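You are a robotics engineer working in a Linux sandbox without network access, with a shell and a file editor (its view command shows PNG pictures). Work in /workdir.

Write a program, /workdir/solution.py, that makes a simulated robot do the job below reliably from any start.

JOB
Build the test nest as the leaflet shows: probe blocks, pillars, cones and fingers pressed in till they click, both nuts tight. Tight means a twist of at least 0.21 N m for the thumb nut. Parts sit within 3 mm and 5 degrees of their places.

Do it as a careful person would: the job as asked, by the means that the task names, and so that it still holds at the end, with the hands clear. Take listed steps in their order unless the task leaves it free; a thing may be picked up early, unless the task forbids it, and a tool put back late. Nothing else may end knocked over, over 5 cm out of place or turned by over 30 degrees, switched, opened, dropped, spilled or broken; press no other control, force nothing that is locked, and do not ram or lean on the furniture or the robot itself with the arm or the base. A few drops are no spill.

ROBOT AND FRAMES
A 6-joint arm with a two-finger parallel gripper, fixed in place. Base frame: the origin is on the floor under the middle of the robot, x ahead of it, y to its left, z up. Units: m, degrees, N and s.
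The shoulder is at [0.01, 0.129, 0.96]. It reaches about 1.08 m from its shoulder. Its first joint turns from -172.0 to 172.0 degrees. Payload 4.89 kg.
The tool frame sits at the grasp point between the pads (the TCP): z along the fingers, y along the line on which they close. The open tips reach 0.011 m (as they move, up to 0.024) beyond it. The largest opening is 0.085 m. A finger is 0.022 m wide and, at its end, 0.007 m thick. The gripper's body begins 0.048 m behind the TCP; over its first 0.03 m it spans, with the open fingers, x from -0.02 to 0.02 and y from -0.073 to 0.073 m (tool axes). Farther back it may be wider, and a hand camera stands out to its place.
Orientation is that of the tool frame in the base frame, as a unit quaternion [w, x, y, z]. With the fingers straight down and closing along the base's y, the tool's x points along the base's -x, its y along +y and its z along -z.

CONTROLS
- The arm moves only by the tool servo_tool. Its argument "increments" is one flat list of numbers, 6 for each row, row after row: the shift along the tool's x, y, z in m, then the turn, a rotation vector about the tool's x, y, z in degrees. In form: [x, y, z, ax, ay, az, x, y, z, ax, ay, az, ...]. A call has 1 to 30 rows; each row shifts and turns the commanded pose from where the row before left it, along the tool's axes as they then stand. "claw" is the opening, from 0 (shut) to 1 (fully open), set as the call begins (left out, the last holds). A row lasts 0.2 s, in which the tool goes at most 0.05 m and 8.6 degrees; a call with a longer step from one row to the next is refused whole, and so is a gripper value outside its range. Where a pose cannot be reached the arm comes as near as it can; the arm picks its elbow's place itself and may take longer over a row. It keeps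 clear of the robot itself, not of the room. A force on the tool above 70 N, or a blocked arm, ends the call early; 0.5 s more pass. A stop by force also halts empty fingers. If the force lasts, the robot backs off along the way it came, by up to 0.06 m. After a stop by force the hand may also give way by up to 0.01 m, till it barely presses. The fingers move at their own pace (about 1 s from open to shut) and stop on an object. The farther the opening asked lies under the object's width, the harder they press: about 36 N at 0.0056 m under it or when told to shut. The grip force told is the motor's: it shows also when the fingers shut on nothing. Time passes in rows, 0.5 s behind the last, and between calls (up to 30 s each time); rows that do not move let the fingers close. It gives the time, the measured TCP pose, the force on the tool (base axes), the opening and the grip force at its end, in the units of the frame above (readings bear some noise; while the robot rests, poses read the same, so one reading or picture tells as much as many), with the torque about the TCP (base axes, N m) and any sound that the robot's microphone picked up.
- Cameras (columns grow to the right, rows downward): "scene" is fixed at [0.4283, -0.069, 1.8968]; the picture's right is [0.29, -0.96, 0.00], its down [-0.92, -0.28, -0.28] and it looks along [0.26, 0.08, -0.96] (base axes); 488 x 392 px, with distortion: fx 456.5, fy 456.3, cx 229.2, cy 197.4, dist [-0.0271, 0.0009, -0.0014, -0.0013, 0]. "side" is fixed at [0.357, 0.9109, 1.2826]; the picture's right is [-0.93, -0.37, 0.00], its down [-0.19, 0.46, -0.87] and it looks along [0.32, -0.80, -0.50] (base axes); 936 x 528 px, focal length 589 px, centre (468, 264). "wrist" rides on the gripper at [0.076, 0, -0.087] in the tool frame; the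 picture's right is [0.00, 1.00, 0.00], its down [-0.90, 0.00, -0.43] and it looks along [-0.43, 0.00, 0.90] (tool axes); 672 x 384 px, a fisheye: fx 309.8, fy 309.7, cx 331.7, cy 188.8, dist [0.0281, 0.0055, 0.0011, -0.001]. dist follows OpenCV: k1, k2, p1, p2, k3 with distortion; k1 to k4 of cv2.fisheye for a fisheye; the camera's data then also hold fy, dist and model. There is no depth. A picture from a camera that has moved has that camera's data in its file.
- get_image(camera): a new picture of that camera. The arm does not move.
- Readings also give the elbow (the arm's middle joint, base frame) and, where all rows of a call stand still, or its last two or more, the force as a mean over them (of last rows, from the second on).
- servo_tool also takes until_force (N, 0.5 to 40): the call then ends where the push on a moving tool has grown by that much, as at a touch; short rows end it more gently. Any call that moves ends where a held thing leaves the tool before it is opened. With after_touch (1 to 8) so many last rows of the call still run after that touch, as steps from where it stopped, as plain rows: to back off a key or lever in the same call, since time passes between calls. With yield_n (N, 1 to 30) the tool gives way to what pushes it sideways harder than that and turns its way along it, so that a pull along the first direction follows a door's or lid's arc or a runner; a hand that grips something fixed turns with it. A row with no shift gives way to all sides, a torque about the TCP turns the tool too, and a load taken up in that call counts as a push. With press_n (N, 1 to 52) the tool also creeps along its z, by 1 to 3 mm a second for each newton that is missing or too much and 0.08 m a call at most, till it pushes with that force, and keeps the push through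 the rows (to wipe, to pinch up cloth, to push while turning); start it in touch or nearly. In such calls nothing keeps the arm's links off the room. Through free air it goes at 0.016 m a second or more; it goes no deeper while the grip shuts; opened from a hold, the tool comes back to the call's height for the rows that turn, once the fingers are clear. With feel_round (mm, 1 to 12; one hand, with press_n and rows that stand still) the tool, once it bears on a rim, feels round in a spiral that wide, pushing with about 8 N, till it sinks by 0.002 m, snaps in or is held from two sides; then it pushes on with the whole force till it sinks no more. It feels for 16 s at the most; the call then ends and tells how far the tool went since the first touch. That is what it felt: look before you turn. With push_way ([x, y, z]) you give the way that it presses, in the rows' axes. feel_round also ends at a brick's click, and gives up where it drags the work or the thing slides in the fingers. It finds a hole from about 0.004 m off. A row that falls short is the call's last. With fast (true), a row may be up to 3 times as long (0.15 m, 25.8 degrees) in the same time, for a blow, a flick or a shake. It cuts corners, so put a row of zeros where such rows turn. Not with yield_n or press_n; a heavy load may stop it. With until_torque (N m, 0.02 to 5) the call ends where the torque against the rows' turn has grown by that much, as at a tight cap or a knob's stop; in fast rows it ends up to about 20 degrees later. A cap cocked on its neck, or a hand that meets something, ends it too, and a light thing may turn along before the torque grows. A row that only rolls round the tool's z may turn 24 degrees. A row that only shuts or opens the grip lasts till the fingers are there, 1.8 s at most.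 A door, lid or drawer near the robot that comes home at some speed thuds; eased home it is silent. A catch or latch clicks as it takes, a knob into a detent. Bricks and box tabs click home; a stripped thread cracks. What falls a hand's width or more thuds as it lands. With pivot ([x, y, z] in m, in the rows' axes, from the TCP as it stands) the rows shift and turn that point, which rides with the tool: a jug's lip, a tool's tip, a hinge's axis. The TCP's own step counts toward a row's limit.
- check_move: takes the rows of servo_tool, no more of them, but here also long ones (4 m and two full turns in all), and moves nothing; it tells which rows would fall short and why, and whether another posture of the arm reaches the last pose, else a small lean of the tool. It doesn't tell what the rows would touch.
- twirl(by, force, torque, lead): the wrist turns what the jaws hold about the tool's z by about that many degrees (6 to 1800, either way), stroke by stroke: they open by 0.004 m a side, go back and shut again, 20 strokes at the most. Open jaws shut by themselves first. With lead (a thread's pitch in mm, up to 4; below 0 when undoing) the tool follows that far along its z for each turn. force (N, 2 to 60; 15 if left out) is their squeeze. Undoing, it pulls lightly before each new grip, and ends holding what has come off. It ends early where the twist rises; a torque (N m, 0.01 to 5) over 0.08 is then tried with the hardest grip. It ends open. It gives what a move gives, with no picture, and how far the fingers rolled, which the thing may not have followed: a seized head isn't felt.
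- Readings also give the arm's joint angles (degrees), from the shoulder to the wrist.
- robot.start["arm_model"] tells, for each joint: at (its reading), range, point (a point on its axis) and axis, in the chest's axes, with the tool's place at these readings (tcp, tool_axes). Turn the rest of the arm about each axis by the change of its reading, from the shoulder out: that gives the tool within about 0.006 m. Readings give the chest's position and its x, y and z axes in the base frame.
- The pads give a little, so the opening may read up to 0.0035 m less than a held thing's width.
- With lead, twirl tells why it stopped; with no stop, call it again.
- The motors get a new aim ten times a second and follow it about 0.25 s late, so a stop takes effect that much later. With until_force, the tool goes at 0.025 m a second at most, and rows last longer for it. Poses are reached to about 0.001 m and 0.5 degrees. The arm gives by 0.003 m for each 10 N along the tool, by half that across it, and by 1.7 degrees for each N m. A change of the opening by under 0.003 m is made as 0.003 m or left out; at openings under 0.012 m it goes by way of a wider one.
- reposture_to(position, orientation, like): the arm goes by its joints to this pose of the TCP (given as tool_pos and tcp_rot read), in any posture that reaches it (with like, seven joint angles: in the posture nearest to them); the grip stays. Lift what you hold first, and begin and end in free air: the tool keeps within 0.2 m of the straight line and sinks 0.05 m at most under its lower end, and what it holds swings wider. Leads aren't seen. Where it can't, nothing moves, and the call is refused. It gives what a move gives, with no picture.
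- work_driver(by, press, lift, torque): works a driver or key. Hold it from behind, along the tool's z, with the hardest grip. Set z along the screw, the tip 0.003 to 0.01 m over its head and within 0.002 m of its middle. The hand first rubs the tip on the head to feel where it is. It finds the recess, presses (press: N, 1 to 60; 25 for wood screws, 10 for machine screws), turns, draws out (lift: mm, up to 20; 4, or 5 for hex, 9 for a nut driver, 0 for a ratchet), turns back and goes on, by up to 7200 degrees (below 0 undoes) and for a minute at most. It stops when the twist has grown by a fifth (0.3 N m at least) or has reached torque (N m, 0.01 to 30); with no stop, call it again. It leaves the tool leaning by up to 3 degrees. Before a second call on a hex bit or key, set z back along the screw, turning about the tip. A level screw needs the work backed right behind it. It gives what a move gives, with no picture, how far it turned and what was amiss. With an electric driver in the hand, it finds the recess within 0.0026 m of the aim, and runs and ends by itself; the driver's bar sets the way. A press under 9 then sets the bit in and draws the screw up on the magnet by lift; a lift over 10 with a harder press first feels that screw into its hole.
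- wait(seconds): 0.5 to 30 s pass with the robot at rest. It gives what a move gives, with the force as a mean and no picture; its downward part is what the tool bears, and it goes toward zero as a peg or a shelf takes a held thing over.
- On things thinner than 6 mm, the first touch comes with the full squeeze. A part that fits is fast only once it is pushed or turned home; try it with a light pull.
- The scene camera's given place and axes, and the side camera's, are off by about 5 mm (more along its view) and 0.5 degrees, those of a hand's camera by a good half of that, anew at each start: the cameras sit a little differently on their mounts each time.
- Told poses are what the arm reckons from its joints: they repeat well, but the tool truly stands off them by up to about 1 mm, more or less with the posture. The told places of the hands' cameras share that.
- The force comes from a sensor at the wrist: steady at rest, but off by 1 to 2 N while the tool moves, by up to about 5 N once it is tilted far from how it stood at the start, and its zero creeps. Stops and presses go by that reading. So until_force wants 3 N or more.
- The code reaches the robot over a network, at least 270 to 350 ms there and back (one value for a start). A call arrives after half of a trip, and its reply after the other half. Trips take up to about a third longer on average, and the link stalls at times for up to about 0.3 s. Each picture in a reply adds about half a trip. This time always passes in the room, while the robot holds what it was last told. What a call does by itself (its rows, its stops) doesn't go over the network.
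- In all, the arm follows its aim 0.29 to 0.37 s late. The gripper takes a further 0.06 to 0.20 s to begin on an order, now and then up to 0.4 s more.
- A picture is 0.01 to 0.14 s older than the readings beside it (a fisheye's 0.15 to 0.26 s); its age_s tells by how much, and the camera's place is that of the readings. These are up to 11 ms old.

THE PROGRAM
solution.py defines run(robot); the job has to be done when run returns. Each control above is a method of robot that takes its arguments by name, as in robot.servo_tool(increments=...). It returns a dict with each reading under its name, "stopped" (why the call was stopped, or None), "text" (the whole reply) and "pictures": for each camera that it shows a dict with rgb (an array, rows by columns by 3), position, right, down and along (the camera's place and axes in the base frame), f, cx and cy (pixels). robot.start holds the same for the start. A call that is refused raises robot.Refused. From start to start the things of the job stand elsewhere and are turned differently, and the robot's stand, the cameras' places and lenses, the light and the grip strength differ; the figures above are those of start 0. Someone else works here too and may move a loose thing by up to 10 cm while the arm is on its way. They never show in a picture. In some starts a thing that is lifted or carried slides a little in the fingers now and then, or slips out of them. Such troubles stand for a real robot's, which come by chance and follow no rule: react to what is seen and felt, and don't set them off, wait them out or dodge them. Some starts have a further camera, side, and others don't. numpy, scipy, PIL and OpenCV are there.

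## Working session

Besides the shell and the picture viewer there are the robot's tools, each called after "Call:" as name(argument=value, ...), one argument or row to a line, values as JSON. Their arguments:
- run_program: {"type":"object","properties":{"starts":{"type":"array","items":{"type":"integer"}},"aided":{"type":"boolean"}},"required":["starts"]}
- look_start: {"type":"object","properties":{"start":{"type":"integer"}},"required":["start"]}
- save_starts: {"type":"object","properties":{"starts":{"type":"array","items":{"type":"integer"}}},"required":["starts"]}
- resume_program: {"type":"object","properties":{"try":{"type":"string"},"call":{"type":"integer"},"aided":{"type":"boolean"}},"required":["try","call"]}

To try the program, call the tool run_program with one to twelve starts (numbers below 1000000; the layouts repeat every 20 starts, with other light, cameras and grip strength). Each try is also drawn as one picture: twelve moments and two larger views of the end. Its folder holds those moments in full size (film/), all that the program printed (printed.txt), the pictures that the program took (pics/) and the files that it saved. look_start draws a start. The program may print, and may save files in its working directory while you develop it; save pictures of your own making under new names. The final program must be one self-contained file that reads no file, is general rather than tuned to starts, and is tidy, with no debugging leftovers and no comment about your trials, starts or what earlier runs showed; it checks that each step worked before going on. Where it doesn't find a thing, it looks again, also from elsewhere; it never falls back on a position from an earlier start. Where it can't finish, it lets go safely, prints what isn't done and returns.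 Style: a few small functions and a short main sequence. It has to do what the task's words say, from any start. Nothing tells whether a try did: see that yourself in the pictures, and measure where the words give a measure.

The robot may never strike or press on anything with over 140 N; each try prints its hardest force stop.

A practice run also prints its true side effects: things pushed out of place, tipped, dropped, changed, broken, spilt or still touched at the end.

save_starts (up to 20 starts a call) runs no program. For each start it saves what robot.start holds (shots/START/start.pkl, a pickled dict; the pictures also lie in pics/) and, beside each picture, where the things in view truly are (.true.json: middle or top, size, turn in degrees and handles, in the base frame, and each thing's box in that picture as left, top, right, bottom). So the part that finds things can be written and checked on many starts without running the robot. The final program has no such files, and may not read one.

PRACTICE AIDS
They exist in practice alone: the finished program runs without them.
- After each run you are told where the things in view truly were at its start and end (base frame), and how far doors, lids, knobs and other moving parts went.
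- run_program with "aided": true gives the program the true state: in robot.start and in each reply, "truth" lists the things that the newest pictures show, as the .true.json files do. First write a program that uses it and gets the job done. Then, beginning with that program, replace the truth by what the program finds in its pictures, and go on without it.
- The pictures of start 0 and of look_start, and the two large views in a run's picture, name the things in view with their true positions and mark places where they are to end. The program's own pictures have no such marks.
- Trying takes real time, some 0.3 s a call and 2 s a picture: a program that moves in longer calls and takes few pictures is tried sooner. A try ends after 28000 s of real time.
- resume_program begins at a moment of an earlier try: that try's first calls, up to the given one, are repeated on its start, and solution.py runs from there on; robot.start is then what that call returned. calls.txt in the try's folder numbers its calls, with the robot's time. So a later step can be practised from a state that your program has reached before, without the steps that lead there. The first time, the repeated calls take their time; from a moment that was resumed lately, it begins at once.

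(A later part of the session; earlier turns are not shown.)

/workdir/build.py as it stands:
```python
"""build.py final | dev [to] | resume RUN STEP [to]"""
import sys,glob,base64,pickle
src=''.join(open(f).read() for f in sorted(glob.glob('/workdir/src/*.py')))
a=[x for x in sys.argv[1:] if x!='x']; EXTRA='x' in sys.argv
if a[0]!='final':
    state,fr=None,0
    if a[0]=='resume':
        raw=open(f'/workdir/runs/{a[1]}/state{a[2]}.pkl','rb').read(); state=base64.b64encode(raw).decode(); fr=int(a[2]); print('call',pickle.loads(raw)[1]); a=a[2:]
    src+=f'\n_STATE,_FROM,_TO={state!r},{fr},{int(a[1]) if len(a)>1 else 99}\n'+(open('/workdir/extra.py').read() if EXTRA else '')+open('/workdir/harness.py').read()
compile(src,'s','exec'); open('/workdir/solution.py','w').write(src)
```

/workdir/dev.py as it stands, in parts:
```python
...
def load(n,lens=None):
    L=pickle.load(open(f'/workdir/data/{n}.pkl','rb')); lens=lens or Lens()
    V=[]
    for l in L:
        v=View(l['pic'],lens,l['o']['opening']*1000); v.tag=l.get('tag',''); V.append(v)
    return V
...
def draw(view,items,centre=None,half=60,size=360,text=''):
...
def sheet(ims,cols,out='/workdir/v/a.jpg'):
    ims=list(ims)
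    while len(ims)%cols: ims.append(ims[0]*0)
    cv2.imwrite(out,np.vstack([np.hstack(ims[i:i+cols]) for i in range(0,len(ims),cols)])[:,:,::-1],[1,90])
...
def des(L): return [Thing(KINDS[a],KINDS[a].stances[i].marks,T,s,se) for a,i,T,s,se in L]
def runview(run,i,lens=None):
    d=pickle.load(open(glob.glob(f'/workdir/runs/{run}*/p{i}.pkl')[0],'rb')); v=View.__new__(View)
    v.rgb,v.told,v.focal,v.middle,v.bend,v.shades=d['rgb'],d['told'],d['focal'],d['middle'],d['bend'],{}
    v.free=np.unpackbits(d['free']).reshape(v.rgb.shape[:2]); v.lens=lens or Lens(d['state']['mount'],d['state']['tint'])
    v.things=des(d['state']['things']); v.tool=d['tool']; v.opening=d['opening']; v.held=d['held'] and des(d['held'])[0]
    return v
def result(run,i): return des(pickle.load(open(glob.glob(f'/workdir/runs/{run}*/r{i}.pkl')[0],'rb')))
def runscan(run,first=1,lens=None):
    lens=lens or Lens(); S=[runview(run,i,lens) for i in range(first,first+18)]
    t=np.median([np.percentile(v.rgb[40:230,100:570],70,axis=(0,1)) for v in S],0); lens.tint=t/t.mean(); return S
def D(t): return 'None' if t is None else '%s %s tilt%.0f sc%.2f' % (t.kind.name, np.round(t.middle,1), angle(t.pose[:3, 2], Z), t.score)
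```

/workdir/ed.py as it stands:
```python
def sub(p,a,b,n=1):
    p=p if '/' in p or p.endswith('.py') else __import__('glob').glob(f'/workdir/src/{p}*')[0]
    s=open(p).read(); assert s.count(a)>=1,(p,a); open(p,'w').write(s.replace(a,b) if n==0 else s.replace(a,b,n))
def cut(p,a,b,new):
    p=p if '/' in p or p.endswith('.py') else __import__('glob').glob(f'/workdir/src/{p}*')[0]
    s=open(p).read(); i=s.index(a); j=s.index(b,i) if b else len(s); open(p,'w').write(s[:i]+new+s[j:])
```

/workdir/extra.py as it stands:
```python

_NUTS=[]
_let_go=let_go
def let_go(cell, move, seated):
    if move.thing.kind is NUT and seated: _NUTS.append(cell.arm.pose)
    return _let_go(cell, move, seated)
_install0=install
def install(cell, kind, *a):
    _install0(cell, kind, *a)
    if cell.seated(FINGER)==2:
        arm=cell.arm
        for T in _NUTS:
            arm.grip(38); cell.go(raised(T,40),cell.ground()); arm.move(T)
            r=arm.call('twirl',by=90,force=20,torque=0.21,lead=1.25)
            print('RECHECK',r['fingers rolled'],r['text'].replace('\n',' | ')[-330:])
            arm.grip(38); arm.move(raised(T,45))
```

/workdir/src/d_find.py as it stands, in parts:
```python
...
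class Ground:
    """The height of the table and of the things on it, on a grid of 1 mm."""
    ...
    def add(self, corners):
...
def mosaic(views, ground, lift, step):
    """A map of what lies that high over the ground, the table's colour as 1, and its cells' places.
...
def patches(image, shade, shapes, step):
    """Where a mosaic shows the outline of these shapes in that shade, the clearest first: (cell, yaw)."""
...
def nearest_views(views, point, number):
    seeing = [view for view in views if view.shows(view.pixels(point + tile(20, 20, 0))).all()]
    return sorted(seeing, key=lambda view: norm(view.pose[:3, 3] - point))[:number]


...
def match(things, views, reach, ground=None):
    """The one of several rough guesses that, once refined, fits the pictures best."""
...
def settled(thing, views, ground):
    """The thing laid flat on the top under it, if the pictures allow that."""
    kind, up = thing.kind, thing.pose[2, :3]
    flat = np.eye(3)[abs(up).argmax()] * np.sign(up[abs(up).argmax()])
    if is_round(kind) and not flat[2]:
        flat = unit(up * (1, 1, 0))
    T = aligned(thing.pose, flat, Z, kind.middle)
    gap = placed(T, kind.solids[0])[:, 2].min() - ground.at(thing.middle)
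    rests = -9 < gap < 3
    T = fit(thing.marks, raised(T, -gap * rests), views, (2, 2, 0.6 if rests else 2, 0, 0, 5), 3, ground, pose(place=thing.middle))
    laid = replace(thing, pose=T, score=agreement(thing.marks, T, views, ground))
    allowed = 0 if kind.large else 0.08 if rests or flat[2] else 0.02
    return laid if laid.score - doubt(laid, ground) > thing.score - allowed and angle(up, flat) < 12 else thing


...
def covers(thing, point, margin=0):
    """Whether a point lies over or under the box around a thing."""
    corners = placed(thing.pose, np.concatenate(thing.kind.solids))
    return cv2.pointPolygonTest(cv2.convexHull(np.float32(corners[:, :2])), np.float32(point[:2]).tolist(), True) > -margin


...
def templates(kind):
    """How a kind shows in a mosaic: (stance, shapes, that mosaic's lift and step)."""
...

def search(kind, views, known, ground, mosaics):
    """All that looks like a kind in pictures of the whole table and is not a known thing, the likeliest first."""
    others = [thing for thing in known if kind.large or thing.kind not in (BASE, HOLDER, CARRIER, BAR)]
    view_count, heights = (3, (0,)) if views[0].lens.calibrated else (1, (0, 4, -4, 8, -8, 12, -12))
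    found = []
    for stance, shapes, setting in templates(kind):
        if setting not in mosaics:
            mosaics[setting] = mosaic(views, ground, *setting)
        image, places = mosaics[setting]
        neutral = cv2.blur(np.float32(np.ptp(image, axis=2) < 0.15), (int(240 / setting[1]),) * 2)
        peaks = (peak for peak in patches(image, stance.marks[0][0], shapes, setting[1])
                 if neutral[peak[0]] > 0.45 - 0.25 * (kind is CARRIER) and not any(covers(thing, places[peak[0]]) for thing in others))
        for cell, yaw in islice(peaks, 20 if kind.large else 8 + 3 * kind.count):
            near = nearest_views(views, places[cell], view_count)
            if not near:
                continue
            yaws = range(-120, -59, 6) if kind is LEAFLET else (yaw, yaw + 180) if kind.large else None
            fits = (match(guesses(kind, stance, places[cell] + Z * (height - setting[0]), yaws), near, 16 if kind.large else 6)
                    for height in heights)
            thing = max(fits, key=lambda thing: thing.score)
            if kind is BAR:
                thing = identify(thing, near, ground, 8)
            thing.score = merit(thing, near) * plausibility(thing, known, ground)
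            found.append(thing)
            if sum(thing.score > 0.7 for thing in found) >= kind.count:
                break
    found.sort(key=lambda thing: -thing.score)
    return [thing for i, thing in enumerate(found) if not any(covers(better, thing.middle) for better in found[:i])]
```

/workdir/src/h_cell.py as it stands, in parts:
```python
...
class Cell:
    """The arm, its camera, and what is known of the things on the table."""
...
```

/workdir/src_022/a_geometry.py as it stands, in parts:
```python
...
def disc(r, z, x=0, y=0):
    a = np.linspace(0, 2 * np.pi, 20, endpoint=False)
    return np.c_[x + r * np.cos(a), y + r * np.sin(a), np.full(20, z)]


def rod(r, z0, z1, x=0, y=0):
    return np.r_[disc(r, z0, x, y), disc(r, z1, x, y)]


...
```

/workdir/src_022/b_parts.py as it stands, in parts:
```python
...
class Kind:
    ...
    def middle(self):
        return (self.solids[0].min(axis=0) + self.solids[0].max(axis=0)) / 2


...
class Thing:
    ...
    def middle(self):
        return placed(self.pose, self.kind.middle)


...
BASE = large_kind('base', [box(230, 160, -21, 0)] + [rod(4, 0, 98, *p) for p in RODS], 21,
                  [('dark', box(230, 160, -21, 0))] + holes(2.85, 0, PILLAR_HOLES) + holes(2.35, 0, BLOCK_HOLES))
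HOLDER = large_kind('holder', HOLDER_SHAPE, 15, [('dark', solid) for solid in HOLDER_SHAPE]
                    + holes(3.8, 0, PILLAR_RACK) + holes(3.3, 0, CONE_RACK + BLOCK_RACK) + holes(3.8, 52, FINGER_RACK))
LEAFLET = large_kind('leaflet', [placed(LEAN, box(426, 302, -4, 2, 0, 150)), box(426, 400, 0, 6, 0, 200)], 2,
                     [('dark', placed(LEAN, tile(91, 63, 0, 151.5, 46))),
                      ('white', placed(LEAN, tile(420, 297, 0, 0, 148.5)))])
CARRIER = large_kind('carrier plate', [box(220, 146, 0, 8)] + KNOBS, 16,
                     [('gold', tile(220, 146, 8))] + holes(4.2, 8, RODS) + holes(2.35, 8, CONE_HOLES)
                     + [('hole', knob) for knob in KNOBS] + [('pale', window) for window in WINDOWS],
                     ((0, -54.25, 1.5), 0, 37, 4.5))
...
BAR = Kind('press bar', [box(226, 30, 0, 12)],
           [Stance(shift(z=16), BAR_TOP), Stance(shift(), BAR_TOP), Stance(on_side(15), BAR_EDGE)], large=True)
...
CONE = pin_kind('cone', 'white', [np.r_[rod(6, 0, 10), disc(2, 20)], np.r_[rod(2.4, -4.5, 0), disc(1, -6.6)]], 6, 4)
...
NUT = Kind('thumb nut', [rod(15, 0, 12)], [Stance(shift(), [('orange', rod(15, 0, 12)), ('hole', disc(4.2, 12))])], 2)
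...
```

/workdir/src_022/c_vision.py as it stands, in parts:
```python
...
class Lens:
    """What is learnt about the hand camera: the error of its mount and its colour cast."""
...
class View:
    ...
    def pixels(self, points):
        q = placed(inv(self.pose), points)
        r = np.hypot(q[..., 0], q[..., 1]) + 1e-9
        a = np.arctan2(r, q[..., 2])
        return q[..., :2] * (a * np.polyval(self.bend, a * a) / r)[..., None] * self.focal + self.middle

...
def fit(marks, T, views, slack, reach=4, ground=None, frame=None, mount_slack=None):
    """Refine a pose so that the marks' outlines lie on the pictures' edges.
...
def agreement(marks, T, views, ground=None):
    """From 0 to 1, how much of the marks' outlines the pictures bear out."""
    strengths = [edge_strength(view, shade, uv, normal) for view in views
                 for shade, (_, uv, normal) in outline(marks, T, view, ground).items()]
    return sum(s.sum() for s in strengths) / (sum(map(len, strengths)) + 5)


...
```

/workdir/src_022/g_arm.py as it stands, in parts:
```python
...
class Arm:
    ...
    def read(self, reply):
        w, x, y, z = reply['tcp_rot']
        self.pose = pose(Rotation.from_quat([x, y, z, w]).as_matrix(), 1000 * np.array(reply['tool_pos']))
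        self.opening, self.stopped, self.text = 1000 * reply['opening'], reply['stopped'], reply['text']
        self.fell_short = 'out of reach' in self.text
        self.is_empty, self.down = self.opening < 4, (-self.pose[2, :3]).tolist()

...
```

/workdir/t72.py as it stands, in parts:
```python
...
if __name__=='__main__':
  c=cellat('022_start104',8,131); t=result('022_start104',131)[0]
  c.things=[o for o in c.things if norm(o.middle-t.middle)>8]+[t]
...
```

View /workdir/runs/023_start131/film.png

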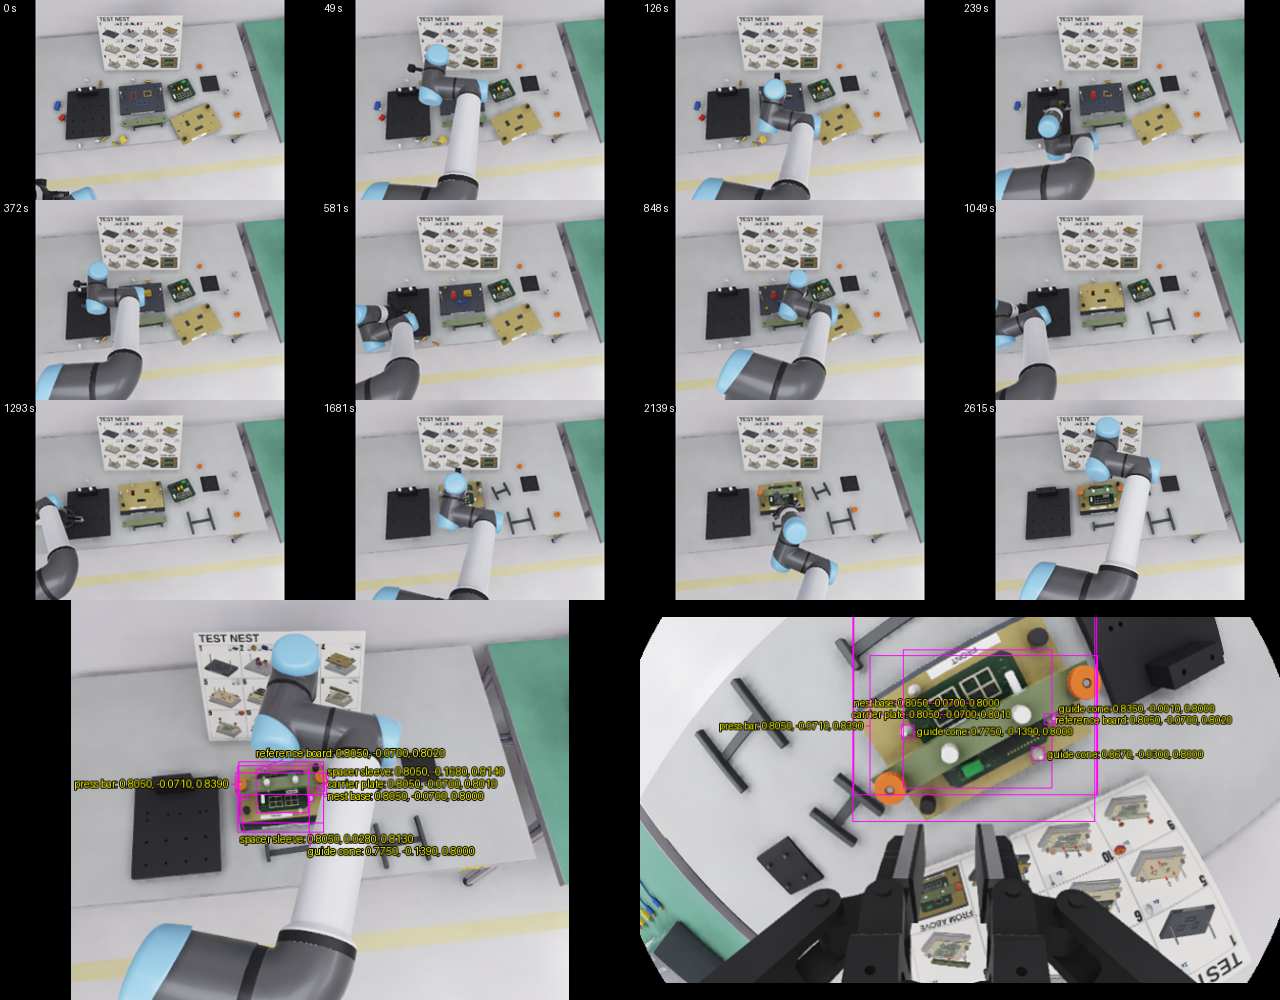

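```bash
cd /workdir; export OMP_NUM_THREADS=1; cat > t74.py <<'EOF'
exec(open('dev.py').read())
import re
rows=[]
for f in sorted(glob.glob('runs/02[23]*/out.txt')):
    run=f.split('/')[1]; seen=set()
    for l in open(f):
        m=re.match(r'  inspect p(\d+) (thumb nut) .*-> (thumb nut)',l)
        if not m or m.group(1) in seen: continue
        i=int(m.group(1)); seen.add(m.group(1))
        V=[runview(run,i-1),runview(run,i)]; R=result(run,i)
        if not R or R[0].score<.85: continue
        t=R[0]; out=[]
        for h in (12,10,9,8,14):
            marks=[('orange',rod(15,12-h,12)),('hole',disc(4.2,12))]
            T=t.pose
            for k in range(2): T=fit(marks,T,V,(3,3,5,0,0,0),4)
            out+=[T[2,3]+12,agreement(marks,T,V)]
        rows.append(out); print(run,i,D(t),np.round(out,2))
rows=np.array(rows); print(np.median(rows,0))
EOF
timeout 500 python t74.py | awk 'NR%3==0 || /^\[/ || /76[0-9]\.[0-9]\] tilt/'
```

```text
022_start100 200 thumb nut [694.5 410.3 762.1] tilt0 sc0.95 [769.3    0.95 769.35   0.95 769.34   0.95 769.32   0.95 769.29   0.95]
022_start102 205 thumb nut [699.  306.  762.1] tilt0 sc0.94 [769.25   0.95 769.28   0.95 769.27   0.95 769.33   0.95 769.24   0.95]
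022_start105 160 thumb nut [ 885.7 -149.2  746. ] tilt0 sc0.92 [752.05   0.92 752.07   0.93 752.1    0.93 752.15   0.93 752.07   0.92]
022_start110 183 thumb nut [ 634.5 -359.1  746.3] tilt0 sc0.92 [752.71   0.92 752.71   0.92 752.77   0.92 752.78   0.93 752.69   0.92]
022_start112 176 thumb nut [ 709.4 -285.2  746.2] tilt0 sc0.92 [752.33   0.92 752.33   0.92 752.39   0.93 752.44   0.93 752.36   0.91]
022_start116 179 thumb nut [ 570.8 -314.8  746.3] tilt0 sc0.92 [752.57   0.92 752.66   0.93 752.62   0.93 752.61   0.93 752.58   0.92]
022_start117 192 thumb nut [747.1 357.4 761.6] tilt0 sc0.93 [769.61   0.95 769.63   0.95 769.65   0.95 769.64   0.95 769.57   0.94]
022_start117 203 thumb nut [ 782.3 -464.8  746.2] tilt0 sc0.91 [752.5    0.92 752.52   0.92 752.51   0.92 752.56   0.92 752.56   0.91]
023_start121 165 thumb nut [ 802.6 -174.9  746.5] tilt0 sc0.92 [753.22   0.93 753.18   0.93 753.22   0.93 753.23   0.93 753.19   0.92]
023_start123 177 thumb nut [ 757.1 -401.4  746.4] tilt0 sc0.91 [752.97   0.91 752.96   0.92 752.97   0.92 752.99   0.92 752.92   0.9 ]
023_start124 290 thumb nut [ 872.1 -415.6  746.1] tilt0 sc0.91 [752.28   0.91 752.28   0.91 752.21   0.91 752.27   0.92 752.32   0.9 ]
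023_start127 170 thumb nut [ 483.1 -458.2  746.3] tilt0 sc0.92 [752.67   0.92 752.64   0.92 752.73   0.92 752.68   0.92 752.61   0.91]
023_start128 176 thumb nut [ 804.5 -258.9  750.4] tilt32 sc0.92 [757.17   0.91 757.37   0.93 757.52   0.93 757.39   0.92 757.35   0.82]
023_start128 179 thumb nut [552.5 456.4 761.3] tilt0 sc0.87 [769.77   0.94 769.87   0.94 769.83   0.94 769.86   0.94 769.7    0.94]
023_start129 181 thumb nut [ 914.4 -342.2  746.2] tilt0 sc0.91 [752.58   0.91 752.55   0.92 752.56   0.92 752.58   0.92 752.6    0.91]
023_start129 185 thumb nut [703.5 253.1 764.5] tilt0 sc0.95 [770.54   0.95 770.58   0.95 770.54   0.95 770.62   0.95 770.5    0.95]
023_start129 195 thumb nut [703.6 253.1 764.1] tilt0 sc0.95 [770.12   0.95 770.09   0.95 770.09   0.95 770.08   0.95 770.02   0.94]
023_start131 185 thumb nut [ 971.1 -413.4  745.7] tilt0 sc0.90 [751.5    0.9  751.48   0.92 751.57   0.92 751.58   0.92 751.43   0.87]
023_start131 188 thumb nut [749.  262.7 764.1] tilt0 sc0.95 [770.05   0.95 770.06   0.95 770.11   0.95 770.02   0.95 769.98   0.95]
023_start131 203 thumb nut [ 704.7 -444.   746.3] tilt0 sc0.92 [752.49   0.92 752.51   0.92 752.52   0.92 752.45   0.92 752.47   0.91]
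023_start131 226 thumb nut [745.5 261.  762. ] tilt0 sc0.94 [769.66   0.95 769.68   0.95 769.73   0.95 769.73   0.95 769.66   0.95]
023_start134 158 thumb nut [ 930.3 -146.2  746.3] tilt0 sc0.92 [752.7    0.92 752.75   0.93 752.74   0.93 752.7    0.93 752.72   0.92]
023_start135 234 thumb nut [ 747.1 -321.   754.9] tilt0 sc0.93 [760.85   0.93 760.87   0.93 760.86   0.93 760.93   0.94 760.82   0.93]
023_start139 171 thumb nut [ 522.3 -531.4  746.2] tilt0 sc0.91 [752.41   0.91 752.39   0.92 752.43   0.92 752.44   0.92 752.4    0.9 ]
[752.7    0.92 752.71   0.92 752.74   0.93 752.71   0.93 752.69   0.91]
```

```bash
cd /workdir; cat t53.py; grep -n "Looking again" -B2 -A3 runs/023_start124/out.txt | cut -c1-160
```

```text
# replay fixture search + calibration on saved pictures
exec(open('dev.py').read())
R=sorted(glob.glob("runs/02[01]_*"))[int(sys.argv[1])::2]
class A: opening=0
for d in R:
    run=d.split('/')[1]
    f=sorted(glob.glob(d+'/state0.pkl'))
    if not f: continue
    st=pickle.load(open(f[0],'rb'))[0]; K=des(st['things'])
    import re
    n=int(re.search(r'survey p(\d+)',open(d+'/out.txt').read()).group(1))
    c=Cell.__new__(Cell); c.lens=Lens(); c.things,c.hints,c.clutter=[],[],()
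    S=runscan(run,n-25,c.lens)
    t0=time.time(); c.take_stock(S,FIXTURES); print("%.0fs"%(time.time()-t0),end=" "); sc=[round(float(t.score),2) for t in c.things]; dz=c.one(BASE).pose[2,3]-761
    c.look_around=lambda t:[runview(run,i,c.lens) for i in range(n-7,n+1)]
    try: c.calibrate()
    except Setback as e: print(e)
    B=[t for t in K if t.kind is BASE][0]
    print(run,sc,'dz%.1f'%dz,between(np.eye(4),c.lens.mount),'dm',abs(between(st['mount'],c.lens.mount)).max().round(2),'dB',between(B.pose,c.one(BASE).pose)[[0,1,5]],flush=True)
18-   - c34 t55 n7  p[ 773.7 -339.7  965.2] F[0.7, -0.9, 0.1] M[0.13, 0.09, 0.04] o0.0  mean force: [0.42, -1.29, 0.04]
19-   - c36 t58 n8  p[ 763.1 -517.4  965.1] F[0.3, -1.1, -0.9] M[0.16, 0.0, 0.05] o0.0  mean force: [0.15, -1.52, -0.56]
20:Looking again: the base was not found.
21-   - c38 t69 n3 {'claw': 0.0} p[ 763.2 -517.2  965.2] F[0.2, -1.2, -0.8] M[0.18, 0.0, 0.06] o0.0  mean force: [0.29, -1.11, -0.77]
22-   - c39 t73 n10  p[ 442.3 -502.4  963.9] F[0.5, -0.8, 0.5] M[0.11, 0.08, 0.04] o0.0  mean force: [-0.18, -0.58, 0.18]
23-   - c41 t76 n8  p[ 475.2 -305.8  964.2] F[0.0, 0.0, 0.5] M[-0.02, -0.02, 0.01] o0.0  mean force: [0.19, 0.24, 0.62]
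```

```bash
cd /workdir; export OMP_NUM_THREADS=1; python - <<'EOF'
from ed import *
sub('d_','    rests = -9 < gap < 3\n','    rests = -9 < gap < (5 if kind is NUT else 3)\n')
EOF
cat > t75.py <<'EOF'
exec(open('dev.py').read())
ims=[]
for run in ('023_start124','022_start104'):
    c=Cell.__new__(Cell); c.lens=Lens(); c.things,c.hints,c.clutter=[],[],()
    S=runscan(run,1,c.lens); g=Ground([]); M={}
    H=search(HOLDER,S,[],g,M); print(run,[D(t) for t in H[:3]])
    B=search(BASE,S,H[:1],g,M); print([D(t) for t in B[:4]])
    im,P=M[(24,3)]
    st,shapes,setting=next(templates(BASE))
    pk=patches(im,'dark',shapes,3); print([(P[cell][:2].tolist(),round(y)) for cell,y in pk[:12]])
    neutral = cv2.blur(np.float32(np.ptp(im, axis=2) < 0.15), (80,80)); print('neutral at base',neutral[(621-340)//3,(720-77)//3])
    ims.append(cv2.resize(np.ascontiguousarray(np.clip(im[::-1,::-1]*190,0,255).astype(np.uint8)),None,fx=1.6,fy=1.6))
sheet(ims,2)
EOF
timeout 500 python t75.py
```

```text
023_start124 ['holder [605.3 209.6 747.5] tilt0 sc0.79']
['base [ 682.5 -376.4  750.5] tilt0 sc0.27', 'base [630.5 -90.8 746.5] tilt0 sc0.21', 'base [ 561.  -362.   762.5] tilt0 sc0.20', 'base [975.1 635.7 762.5] tilt0 sc0.16']
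[([667.0, 207.0], 90), ([544.0, 753.0], 0), ([592.0, 240.0], 0), ([559.0, 207.0], 90), ([505.0, 717.0], 90), ([538.0, 717.0], 90), ([634.0, 240.0], 177), ([745.0, 750.0], 0), ([697.0, -372.0], 78), ([787.0, 750.0], 0), ([592.0, -33.0], 0), ([589.0, 171.0], 177)]
neutral at base 0.91359377
022_start104 ['holder [601.9 210.5 747.5] tilt0 sc0.79']
['base [ 714.6 -381.4  762.5] tilt0 sc0.24', 'base [ 587.8 -112.7  746.5] tilt0 sc0.20', 'base [ 559.  -339.6  742.5] tilt0 sc0.19', 'base [756.7 241.4 754.5] tilt0 sc0.15']
[([664.0, 207.0], 90), ([589.0, 240.0], 0), ([538.0, 750.0], 0), ([502.0, 717.0], 90), ([556.0, 207.0], 90), ([535.0, 717.0], 90), ([631.0, 240.0], 0), ([589.0, -33.0], 0), ([697.0, -372.0], 81), ([538.0, 687.0], 0), ([589.0, 174.0], 0), ([571.0, 750.0], 0)]
neutral at base 0.9215625
```

View /workdir/v/a.jpg

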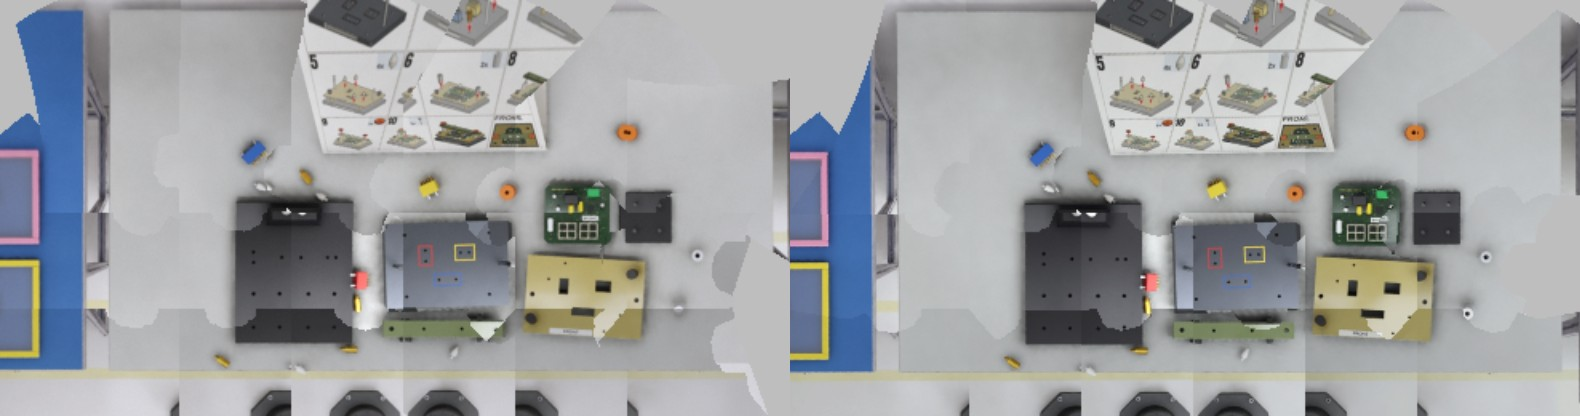

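```bash
cd /workdir; export OMP_NUM_THREADS=1; cp -r src src_023; python build.py final; wc -l solution.py; python -m pyflakes solution.py 2>&1 | head; python - <<'EOF'
import ast,re,collections
s=open('/workdir/solution.py').read(); T=ast.parse(s)
words=collections.Counter(re.findall(r'[A-Za-z_]\w*',re.sub(r'""".*?"""','',s,flags=re.S)))
names=set()
for n in ast.walk(T):
    if isinstance(n,(ast.FunctionDef,ast.ClassDef)): names.add(n.name)
    if isinstance(n,ast.Name) and isinstance(n.ctx,ast.Store): names.add(n.id)
    if isinstance(n,ast.alias): names.add((n.asname or n.name))
    if isinstance(n,ast.Attribute) and isinstance(n.ctx,ast.Store): names.add(n.attr)
print('once:',[n for n in names if words[n]<2])
for f in ast.walk(T):
    if isinstance(f,ast.FunctionDef):
        st={n.id for n in ast.walk(f) if isinstance(n,ast.Name) and isinstance(n.ctx,ast.Store)}|{a.arg for a in f.args.args}
        ld={n.id for n in ast.walk(f) if isinstance(n,ast.Name) and isinstance(n.ctx,ast.Load)}
        if st-ld-{'_','self'}: print(f.name,st-ld-{'_','self'})
print('long funcs',[(f.name,f.end_lineno-f.lineno+1) for f in ast.walk(T) if isinstance(f,ast.FunctionDef) and f.end_lineno-f.lineno>24])
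for i,l in enumerate(s.split('\n'),1):
    if len(l)>120: print(i,len(l),l.strip()[:150])
print(re.findall(r'open\(|pickle|truth|print\(.*',s))
EOF
```

```text
1709 solution.py
python3.13: No module named pyflakes
once: []
long funcs [('outline', 28), ('fit', 30), ('search', 28), ('screw_on', 28), ('inspect', 26)]
248 137 Stance(shift(z=7.4) @ turn(X, 82.5), [('white', solid) for solid in FINGER_SHAPE])], 2, pegs=(0,))
281 134 self.free[4:-4, 4:-4] = norm(np.mgrid[4:self.rgb.shape[0] - 4, 4:self.rgb.shape[1] - 4].T - self.middle[::-1], axis=2).T < 350
419 121 pull = np.stack([((view.pixels(points + 0.1 * d) - uv) * normal).sum(axis=1) for d in (X, Y, Z)], 1) * 10
463 124 shares.append(max((np.clip(sample(view.shade(shade), uv) / (sample(view.shade('light'), uv) + 1), 0, 0.5).mean() * 2
606 122 slack = (10, 10, 0, 0, 0, 5) if kind in FIXTURES else (5, 5, 5, 10, 10, 10) if len(views) > 1 else (5, 5, 1, 1, 1, 10)
611 125 return replace(thing, pose=T, score=agreement(thing.marks, T, views, ground) * (angle(thing.pose[2, :3], T[2, :3]) < 45))
636 131 T = fit(thing.marks, raised(T, -gap * rests), views, (2, 2, 0.6 if rests else 2, 0, 0, 5), 3, ground, pose(place=thing.middle))
647 125 rough += [Thing(BAR, BAR_EDGE if roll else BAR_TOP, level @ turn(X, roll) @ shift(*-BAR.middle), seated=thing.seated)
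696 123 return cv2.pointPolygonTest(cv2.convexHull(np.float32(corners[:, :2])), np.float32(point[:2]).tolist(), True) > -margin
734 135 if neutral[peak[0]] > 0.45 - 0.25 * (kind is CARRIER) and not any(covers(thing, places[peak[0]]) for thing in others))
740 127 fits = (match(guesses(kind, stance, places[cell] + Z * (height - setting[0]), yaws), near, 16 if kind.large else 6)
773 121 chain = SHOULDER + np.cumsum([UPPER_ARM * ray(lift), FOREARM * ray(lift + elbow), SIDESTEP * side, WRIST * ahead], 0)
788 121 elbow = np.arccos(np.clip((far ** 2 + high ** 2 - UPPER_ARM ** 2 - FOREARM ** 2) / (2 * UPPER_ARM * FOREARM), -1, 1))
849 124 if in_reach(U) and (not pull or all(is_clear(ground, P, opening, 2) and ground.clearance(placed(P, load), 2) > 0
958 123 worth = firmness - (tilt ** 2 + slant ** 2) / 30000 - (abs(offset) / 2 + deepest - depth + 3 * short) / 100
960 121 yield Grasp(frame @ shift(offset, 0, depth - tip(width)) @ turn(Z, flip), width, worth, short, rough)
996 123 ways = [way for way in ways if all(abs(ground.at(thing.middle + d * way, 4) - floor) < 4 for d in (8, 16, 24, 32, 40))]
1003 121 if all(is_clear(ground, raised(T, height), 0, 2) for T in (start, *steps(start, end, 15)) for height in (0, 45)):
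1251 123 if other is not thing and not other.kind.large and not other.seated and norm(other.middle - thing.middle) < 70:
1273 126 shown = [self.one(CARRIER)] if self.seated(CARRIER) else [base] + [t for t in self.things if t.seated and t.kind.pegs]
1287 122 things.sort(key=lambda thing: -thing.score - (abs(thing.pose[2, 2]) > 0.9) - covers(self.one(BASE), thing.middle))
1341 133 return [spot for spot in spots if ground.at(placed(holder.pose @ spot, disc(room, 0)), 15).max() < (holder.pose @ spot)[2, 3] + 3
1637 123 move = other and (plan_laying(cell, other) or plan_standing(cell, other) or plan_laying(cell, other, True))
["print(f'Trying again: {setback}.')", "print(f'Looking again: {setback}.')", "print('The test nest is built.')", 'print(f\'Stopped: {reason}. Not fitted: {", ".join(kind.name for kind, _, _ in STEPS[done:])}.\')']
```

```bash
cd /workdir; python lg.py 023_start124 8 11 | cut -c1-170 | grep -v '^ \(red\|blue\|yellow\|pillar\|sleeve\|thumb\|finger\|holder\|base\|leaflet\|carrier\|board\|press\|aim\)' | grep -v "claw: 0.0\|press_n" | head -70
```

```text
== 023_start124
STEP 8 cone c458 t1018 real1473 cpu103
 inspect p119 cone [746.8 162.8 745.9] tilt90 yaw58 sc0.89 -> cone [746.6 162.9 745.6] tilt90 yaw60 sc0.87
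 inspect p121 finger [711. 181.8 811.2] tilt2 yaw-1 sc0.95 -> finger [711.8 181.4 813.5] tilt0 yaw-3 sc0.94
 - c470 t1054 n12 {until_force: 5} p[752.6 188.7 765.1] F[0.5, -1.0, 0.0] o0.0
 - c471 t1058 n15 {until_force: 5} p[752.4 146.1 767.3] F[0.5, -0.6, -0.1] o0.0
 inspect p123 cone [746.4 128.2 746.6] tilt90 yaw60 sc0.87 -> cone [746.2 129.3 745.9] tilt90 yaw55 sc0.88
 - c479 t1086 n12 {until_force: 5} p[752.1 155.6 766.7] F[0.4, -0.7, 0.4] o0.0
 - c480 t1090 n15 {until_force: 5} p[752.2 110.5 766.8] F[0.9, 0.3, 1.3] o0.0
 inspect p125 cone [746.2 93.2 746.2] tilt90 yaw55 sc0.88 -> cone [743.4 94. 745.8] tilt90 yaw36 sc0.84
 move cone set_down goal [ 8.7 -0. 6. ] up0.0 w27 worth0.67 short0.0 spread5 pick tilt0 cam-0.0 slant0 at [740.7 92.1 763.7]
 - c495 t1120 n2 {until_force: 4} p[604. 208.9 779.5] F[0.9, -0.8, 0.2] o26.0 r 2: TOUCH 
 inspect p128 cone [602.4 212. 761. ] tilt90 yaw119 sc1.00 -> cone [602. 209.7 760.9] tilt90 yaw119 sc0.92
 move cone set_down goal [-25. -40. 0.] up1.0 w12 worth0.07 short3.3 spread5 pick tilt20 cam-0.3 slant70 at [599.3 214.7 781.6]
 - c512 t1157 n3 {until_force: 4} p[574.2 258.3 774.7] F[-0.8, -1.5, -2.6] o11.6 r 3: TOUCH 
 inspect p131 cone [567.8 237.6 765. ] tilt0 yaw-16 sc1.00 -> cone [569.4 237.2 765. ] tilt0 yaw-0 sc0.93
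 move cone press_in goal [-40. 61.5 8. ] up1.0 w12 worth0.54 short0.0 spread5 pick tilt0 cam0.0 slant0 at [569.4 237.2 781.3]
STEP 9 cone c530 t1197 real1734 cpu136
 inspect p134 cone [764. 268.5 746. ] tilt90 yaw-118 sc0.73 -> cone [763.8 268.6 745.9] tilt90 yaw-118 sc0.81
 move cone set_down goal [-5. 3.7 6. ] up-0.0 w12 worth0.82 short0.0 spread5 pick tilt5 cam0.1 slant5 at [768.4 277.2 765.1]
 - c544 t1226 n2 {until_force: 4} p[611.1 217.2 781.1] F[-0.3, -0.7, -0.1] o11.6 r 2: TOUCH 
 inspect p137 cone [602.4 212. 761. ] tilt90 yaw-151 sc1.00 -> cone [603.5 211.5 761.1] tilt90 yaw-151 sc0.95
 move cone set_down goal [-25. -40. 0.] up1.0 w12 worth0.07 short3.3 spread5 pick tilt20 cam-0.3 slant70 at [598.5 208.7 781.7]
 - c560 t1258 n3 {until_force: 4} p[575. 256.7 774.5] F[-0.5, -1.5, -2.4] o12.0 r 3: TOUCH 
 inspect p140 cone [567.8 237.6 765. ] tilt0 yaw-16 sc1.00 -> cone [568.9 235.5 764.8] tilt0 yaw-16 sc0.93
 move cone press_in goal [-69. 30. 8.] up1.0 w12 worth0.54 short0.0 spread5 pick tilt0 cam-0.0 slant0 at [568.9 235.5 781.1]
STEP 10 cone c578 t1300 real1882 cpu142
 inspect p143 cone [458.2 -93.3 747.4] tilt86 yaw-25 sc0.56 -> cone [458.4 -93. 746.1] tilt90 yaw-28 sc0.75
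 move cone set_down goal [ 8.7 -0. 6. ] up0.0 w12 worth0.83 short0.0 spread5 pick tilt0 cam-0.0 slant0 at [454. -90.6 764.4]
 - c593 t1333 n2 {until_force: 4} p[605.1 207.4 780.2] F[0.3, -1.5, 0.7] o12.0 r 2: TOUCH 
 inspect p146 cone [602.4 212. 761. ] tilt90 yaw119 sc1.00 -> cone [600.7 208.4 760.8] tilt90 yaw119 sc0.94
 move cone set_down goal [-25. -40. 0.] up1.0 w12 worth0.06 short3.3 spread5 pick tilt20 cam-0.3 slant70 at [597.9 213.4 781.5]
 - c610 t1372 n3 {until_force: 4} p[571.4 259.3 774.7] F[-0.2, -2.2, -2.9] o12.0 r 3: TOUCH 
 inspect p149 cone [567.8 237.6 765. ] tilt0 yaw-16 sc1.00 -> cone [568.8 238.3 765.2] tilt0 yaw1 sc0.93
 move cone press_in goal [ 40. -61.5 8. ] up1.0 w12 worth0.54 short0.0 spread5 pick tilt0 cam0.0 slant0 at [568.8 238.3 781.5]
STEP 11 cone c628 t1415 real2052 cpu150
 inspect p152 cone [ 734.7 -399.1 742.3] tilt90 yaw-22 sc0.44 -> None (cone [ 587. -299.3 745.9] tilt90 yaw-162 sc0.35)
 inspect p154 cone [ 660.4 -290.2 748.4] tilt88 yaw75 sc0.35 -> None (cone [ 551.7 -294.6 746. ] tilt90 yaw75 sc0.34)
 inspect p156 cone [ 655.2 -309.2 757.7] tilt90 yaw71 sc0.33 -> None (cone [ 716.1 -389.4 754.3] tilt90 yaw170 sc0.47)
 inspect p158 cone [ 926.4 -711.2 746.8] tilt92 yaw-14 sc0.27 -> None (cone [ 981.8 -695.4 746. ] tilt90 yaw-15 sc0.26)
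 inspect p160 cone [513.7 -99.1 772.1] tilt88 yaw77 sc0.26 -> None (cone [ 687.1 -218.2 746. ] tilt90 yaw149 sc0.31)
 survey p178 mount [-1.1 -0. 1.8 0.1 0. -0. ]
 cone [681.2 -36.4 804. ] tilt0 yaw-13 sc1.00
 cone [648.8 -8.4 804. ] tilt0 yaw-13 sc1.00
 cone [ 560.8 -120.3 804. ] tilt0 yaw-13 sc1.00
 hints [(finger, 0.29), (sleeve, 0.43), (sleeve, 0.32), (sleeve, 0.29), (sleeve, 0.28), (cone, 0.29), (cone, 0.28), (cone, 0.28), (cone, 0.27), (cone, 0.27)]
 inspect p182 cone [552.4 -35. 797.3] tilt80 yaw80 sc0.54 -> None (cone [ 549.4 -304.5 746. ] tilt90 yaw77 sc0.43)
 inspect p182 cone [539. -79.1 747.5] tilt90 yaw73 sc0.29 -> None (cone [ 549.4 -304.5 746. ] tilt90 yaw77 sc0.43)
 inspect p184 cone [720.2 188. 813.1] tilt92 yaw10 sc0.28 -> None (cone [475.5 194.6 759.1] tilt90 yaw-75 sc0.34)
 inspect p186 cone [539.2 -56.4 754.2] tilt92 yaw94 sc0.28 -> None (cone [ 527.4 -125.6 746. ] tilt90 yaw-84 sc0.31)
 inspect p188 cone [699.7 315.5 774.3] tilt91 yaw-179 sc0.27 -> None (cone [684.8 92.5 754. ] tilt90 yaw165 sc0.32)
 inspect p190 cone [724.6 246.9 810.1] tilt89 yaw68 sc0.27 -> None (cone [570.1 92.5 746. ] tilt90 yaw170 sc0.15)
 survey p208 mount [-1.1 -0. 1.8 0.1 0. -0. ]
 cone [681.2 -36.4 804. ] tilt0 yaw-13 sc1.00
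 cone [648.8 -8.4 804. ] tilt0 yaw-13 sc1.00
 cone [ 560.8 -120.3 804. ] tilt0 yaw-13 sc1.00
 cone [964.7 580. 746. ] tilt90 yaw-151 sc0.58
 hints [(sleeve, 0.6), (sleeve, 0.57), (sleeve, 0.36), (sleeve, 0.32), (cone, 0.45), (cone, 0.44), (cone, 0.38), (cone, 0.37)]
 inspect p210 cone [964.7 580. 746. ] tilt90 yaw-151 sc0.58 -> None (cone [975.3 551. 742.1] tilt91 yaw168 sc0.27)
 inspect p212 cone [420.4 198.4 746.3] tilt90 yaw-130 sc0.45 -> cone [421.7 198.5 745.8] tilt90 yaw-127 sc0.65
 move cone set_down goal [-5. 3.7 6. ] up-0.0 w12 worth0.83 short0.0 spread5 pick tilt0 cam-0.0 slant0 at [424.6 202.5 764.1]
 - c777 t1732 n2 {until_force: 4} p[607. 214.6 780.7] F[0.2, -1.8, 0.7] o12.0 r 2: TOUCH 
 inspect p215 cone [602.4 212. 761. ] tilt90 yaw-151 sc1.00 -> cone [601.7 213.8 761.2] tilt90 yaw-151 sc0.94
 move cone set_down goal [-25. -40. 0.] up1.0 w12 worth0.07 short3.3 spread5 pick tilt20 cam-0.3 slant70 at [596.7 211. 781.8]
 - c793 t1765 n3 {until_force: 4} p[575.3 256.9 774.7] F[-0.7, -1.9, -2.3] o12.0 r 3: TOUCH 
 inspect p218 cone [567.8 237.6 765. ] tilt0 yaw-16 sc1.00 -> cone [568.1 236.5 765. ] tilt0 yaw-1 sc0.93
 move cone press_in goal [ 69. -30. 8.] up1.0 w12 worth0.54 short0.0 spread5 pick tilt0 cam-0.0 slant0 at [568.1 236.5 781.3]
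END step 19 t2844 real4825 cpu263 end
```

```bash
cd /workdir; export OMP_NUM_THREADS=1; cat > t76.py <<'EOF'
exec(open('dev.py').read())
run='023_start124'; t=result(run,212)[0]; ims=[]
for i in (211,212): v=runview(run,i); ims.append(draw(v,[(t.marks,t.pose)],t.middle,40,320,str(i)))
for first in (19,161,191):
    S=[runview(run,i) for i in range(first,first+18)]
    last=runview(run,211).lens
    for v in S: v.lens=last
    last.calibrated=True
    near=nearest_views(S,t.middle,3)
    print(first,[round(agreement(t.marks,t.pose,[v]),2) for v in near],[v.pixels(t.middle).round() for v in near])
    ims+=[draw(v,[(t.marks,t.pose)],t.middle,25,320,'%d'%first) for v in near[:2]]
    K=runview(run,211).things; tops=Ground([o for o in K if o.kind.large and o.kind is not LEAFLET])
    st,shapes,setting=next(templates(CONE)); im,P=mosaic(S,tops,*setting)
    others=[o for o in K if o.kind not in (BASE,HOLDER,CARRIER,BAR)]
    neutral = cv2.blur(np.float32(np.ptp(im, axis=2) < 0.15), (160,160))
    pk=[p for p in patches(im,'white',shapes,setting[1]) if neutral[p[0]]>.45 and not any(covers(o,P[p[0]]) for o in others)]
    print(len(pk),[(k,P[c][:2].tolist()) for k,(c,y) in enumerate(pk) if norm(P[c][:2]-t.middle[:2])<15])
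sheet(ims,4)
EOF
timeout 500 python t76.py
```

```text
19 [np.float32(0.4), np.float32(0.37), np.float32(0.54)] [array([329.,  83.]), array([174., 163.]), array([103., 178.])]
366 [(42, [421.0, 199.5])]
161 [np.float32(0.42), np.float32(0.31), np.float32(0.56)] [array([329.,  84.]), array([174., 160.]), array([102., 182.])]
356 [(32, [421.0, 199.5])]
191 [np.float32(0.58), np.float32(0.46), np.float32(0.2)] [array([266., 139.]), array([449.,  96.]), array([116.,  78.])]
358 [(4, [419.5, 198.0])]
```

View /workdir/v/a.jpg

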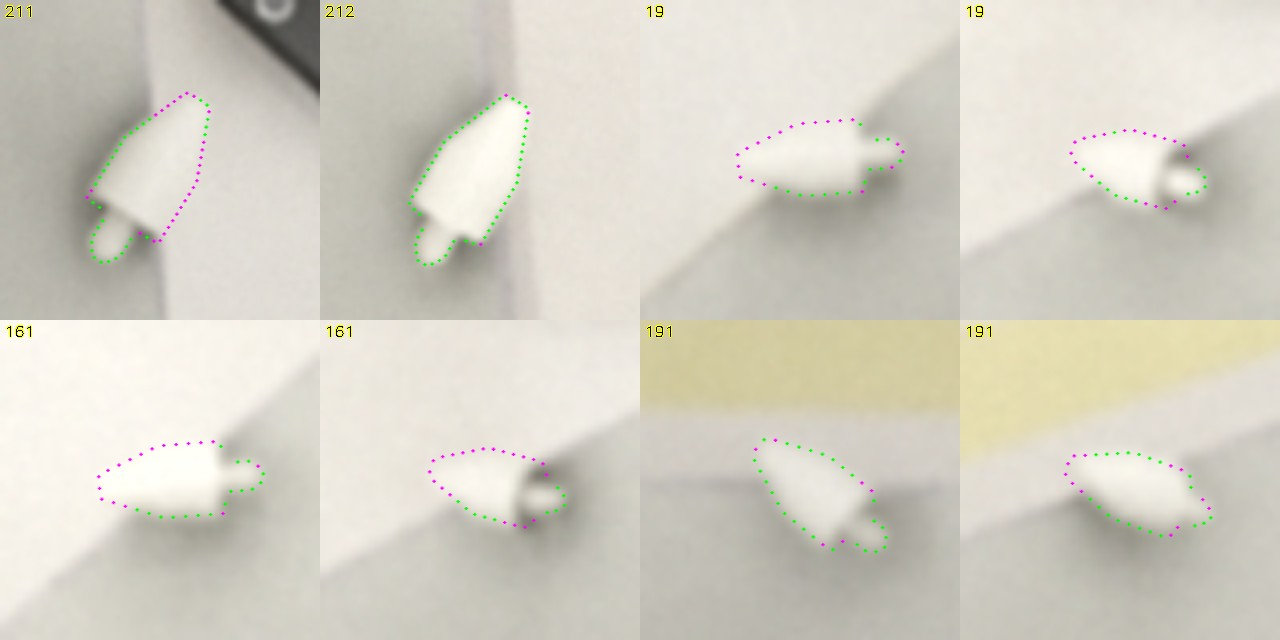

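```bash
cd /workdir; export OMP_NUM_THREADS=1; cat > t77.py <<'EOF'
exec(open('dev.py').read())
import re
s=open('src/d_find.py').read(); s=s[s.index('def search('):].replace('8 + 3 * kind.count','NPK'); exec(s)
for d in sorted(glob.glob(f'runs/{sys.argv[1]}_*')):
    run=d.split('/')[1]; txt=open(d+'/out.txt').read()
    st=pickle.load(open(d+'/state0.pkl','rb'))[0]; K=[t for t in des(st['things']) if t.kind is not CONE]
    n=int(re.search(r'survey p(\d+)',txt).group(1))
    lens=Lens(st['mount'],st['tint'],True); S=[runview(run,i,lens) for i in range(n-25,n-7)]
    tops=Ground([o for o in K if o.kind.large and o.kind is not LEAFLET])
    true=[np.array(m.split(),float) for m in re.findall(r'-> cone \[(.*?)\] tilt90 .*\n  move cone',txt)]; true=[p for p in true if p[2]<750]
    M={}; out=[]
    for NPK in (20,56):
        t0=time.time(); F=search(CONE,S,K,tops,M)[:8]
        out.append(' '.join(('*' if any(norm(t.middle[:2]-p[:2])<10 for p in true) else '')+'%.0f'%(100*t.score) for t in F)+' (%.0fs)'%(time.time()-t0))
    print(run[-3:],len(true),'|',' | '.join(out),flush=True)
EOF
(timeout 560 python t77.py 022 > o1.txt &  timeout 560 python t77.py 023 > o2.txt; wait); cat o1.txt o2.txt
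```

```text
100 4 | *66 *65 *62 *56 38 35 32 30 (4s) | *66 *65 *62 *56 38 37 35 33 (7s)
102 3 | *78 70 *67 56 51 47 45 *41 (4s) | *78 70 *67 56 51 47 45 *41 (7s)
103 4 | *69 *66 *63 *62 46 39 32 30 (4s) | *69 *66 *63 *62 46 39 36 33 (7s)
104 4 | 80 *60 *51 41 41 34 27 22 (4s) | 80 *60 *55 *51 41 41 37 35 (7s)
105 4 | *71 *70 *64 *61 58 36 36 24 (4s) | *71 *70 *64 *61 58 49 36 36 (7s)
108 5 | 83 *76 *75 *75 41 39 34 0 (2s) | 83 *76 *75 *75 41 39 34 0 (2s)
110 3 | *77 76 *64 *59 41 40 39 38 (4s) | *77 76 *64 *59 41 40 39 38 (7s)
112 4 | *73 *72 *69 *59 40 38 34 29 (4s) | *73 *72 *69 *59 40 38 36 34 (7s)
113 4 | *62 *60 *56 *53 45 36 34 32 (4s) | *62 *60 *56 *53 45 40 39 36 (7s)
116 4 | *71 *69 *64 *60 52 50 41 38 (4s) | *71 *69 *64 *60 52 50 42 41 (7s)
117 4 | *73 *72 *70 *65 44 35 30 29 (4s) | *73 *72 *70 *65 44 44 39 35 (7s)
118 5 | *69 *66 *57 *55 51 46 43 34 (4s) | *69 *66 *57 *55 51 46 43 43 (7s)
121 4 | *80 *78 *69 *66 29 29 24 23 (4s) | *80 *78 *69 *66 48 40 39 39 (7s)
123 4 | *71 *69 *67 *64 45 42 32 30 (4s) | *71 *69 *67 *64 45 42 35 34 (7s)
124 4 | 78 *57 *56 44 35 33 27 26 (4s) | 78 *57 *56 *49 44 35 35 35 (7s)
126 4 | *72 *61 *60 *50 41 32 32 31 (4s) | *72 *61 *60 *50 41 40 37 36 (7s)
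127 3 | *85 *74 74 *61 52 51 47 35 (4s) | *85 *74 74 *61 52 51 47 45 (7s)
128 4 | *80 *68 *67 *66 41 40 37 35 (4s) | *80 *68 *67 *66 41 41 40 37 (7s)
129 5 | *74 *68 *66 *60 52 36 35 28 (4s) | *74 *68 *66 *60 52 38 37 36 (7s)
131 4 | *80 *72 *58 54 *39 38 31 31 (4s) | *80 *72 *58 54 47 41 *39 38 (7s)
133 2 | 66 65 *60 *60 47 39 35 34 (4s) | 66 65 *60 *60 55 47 44 42 (7s)
134 4 | *75 *64 *60 *59 31 30 29 26 (4s) | *75 *64 *60 *59 59 47 39 36 (7s)
135 4 | *73 *68 *67 *65 36 34 34 32 (4s) | *73 *68 *67 *65 41 37 36 36 (7s)
139 4 | *74 *71 *68 *61 57 53 51 39 (4s) | *74 *71 *68 *61 57 53 51 40 (7s)
```

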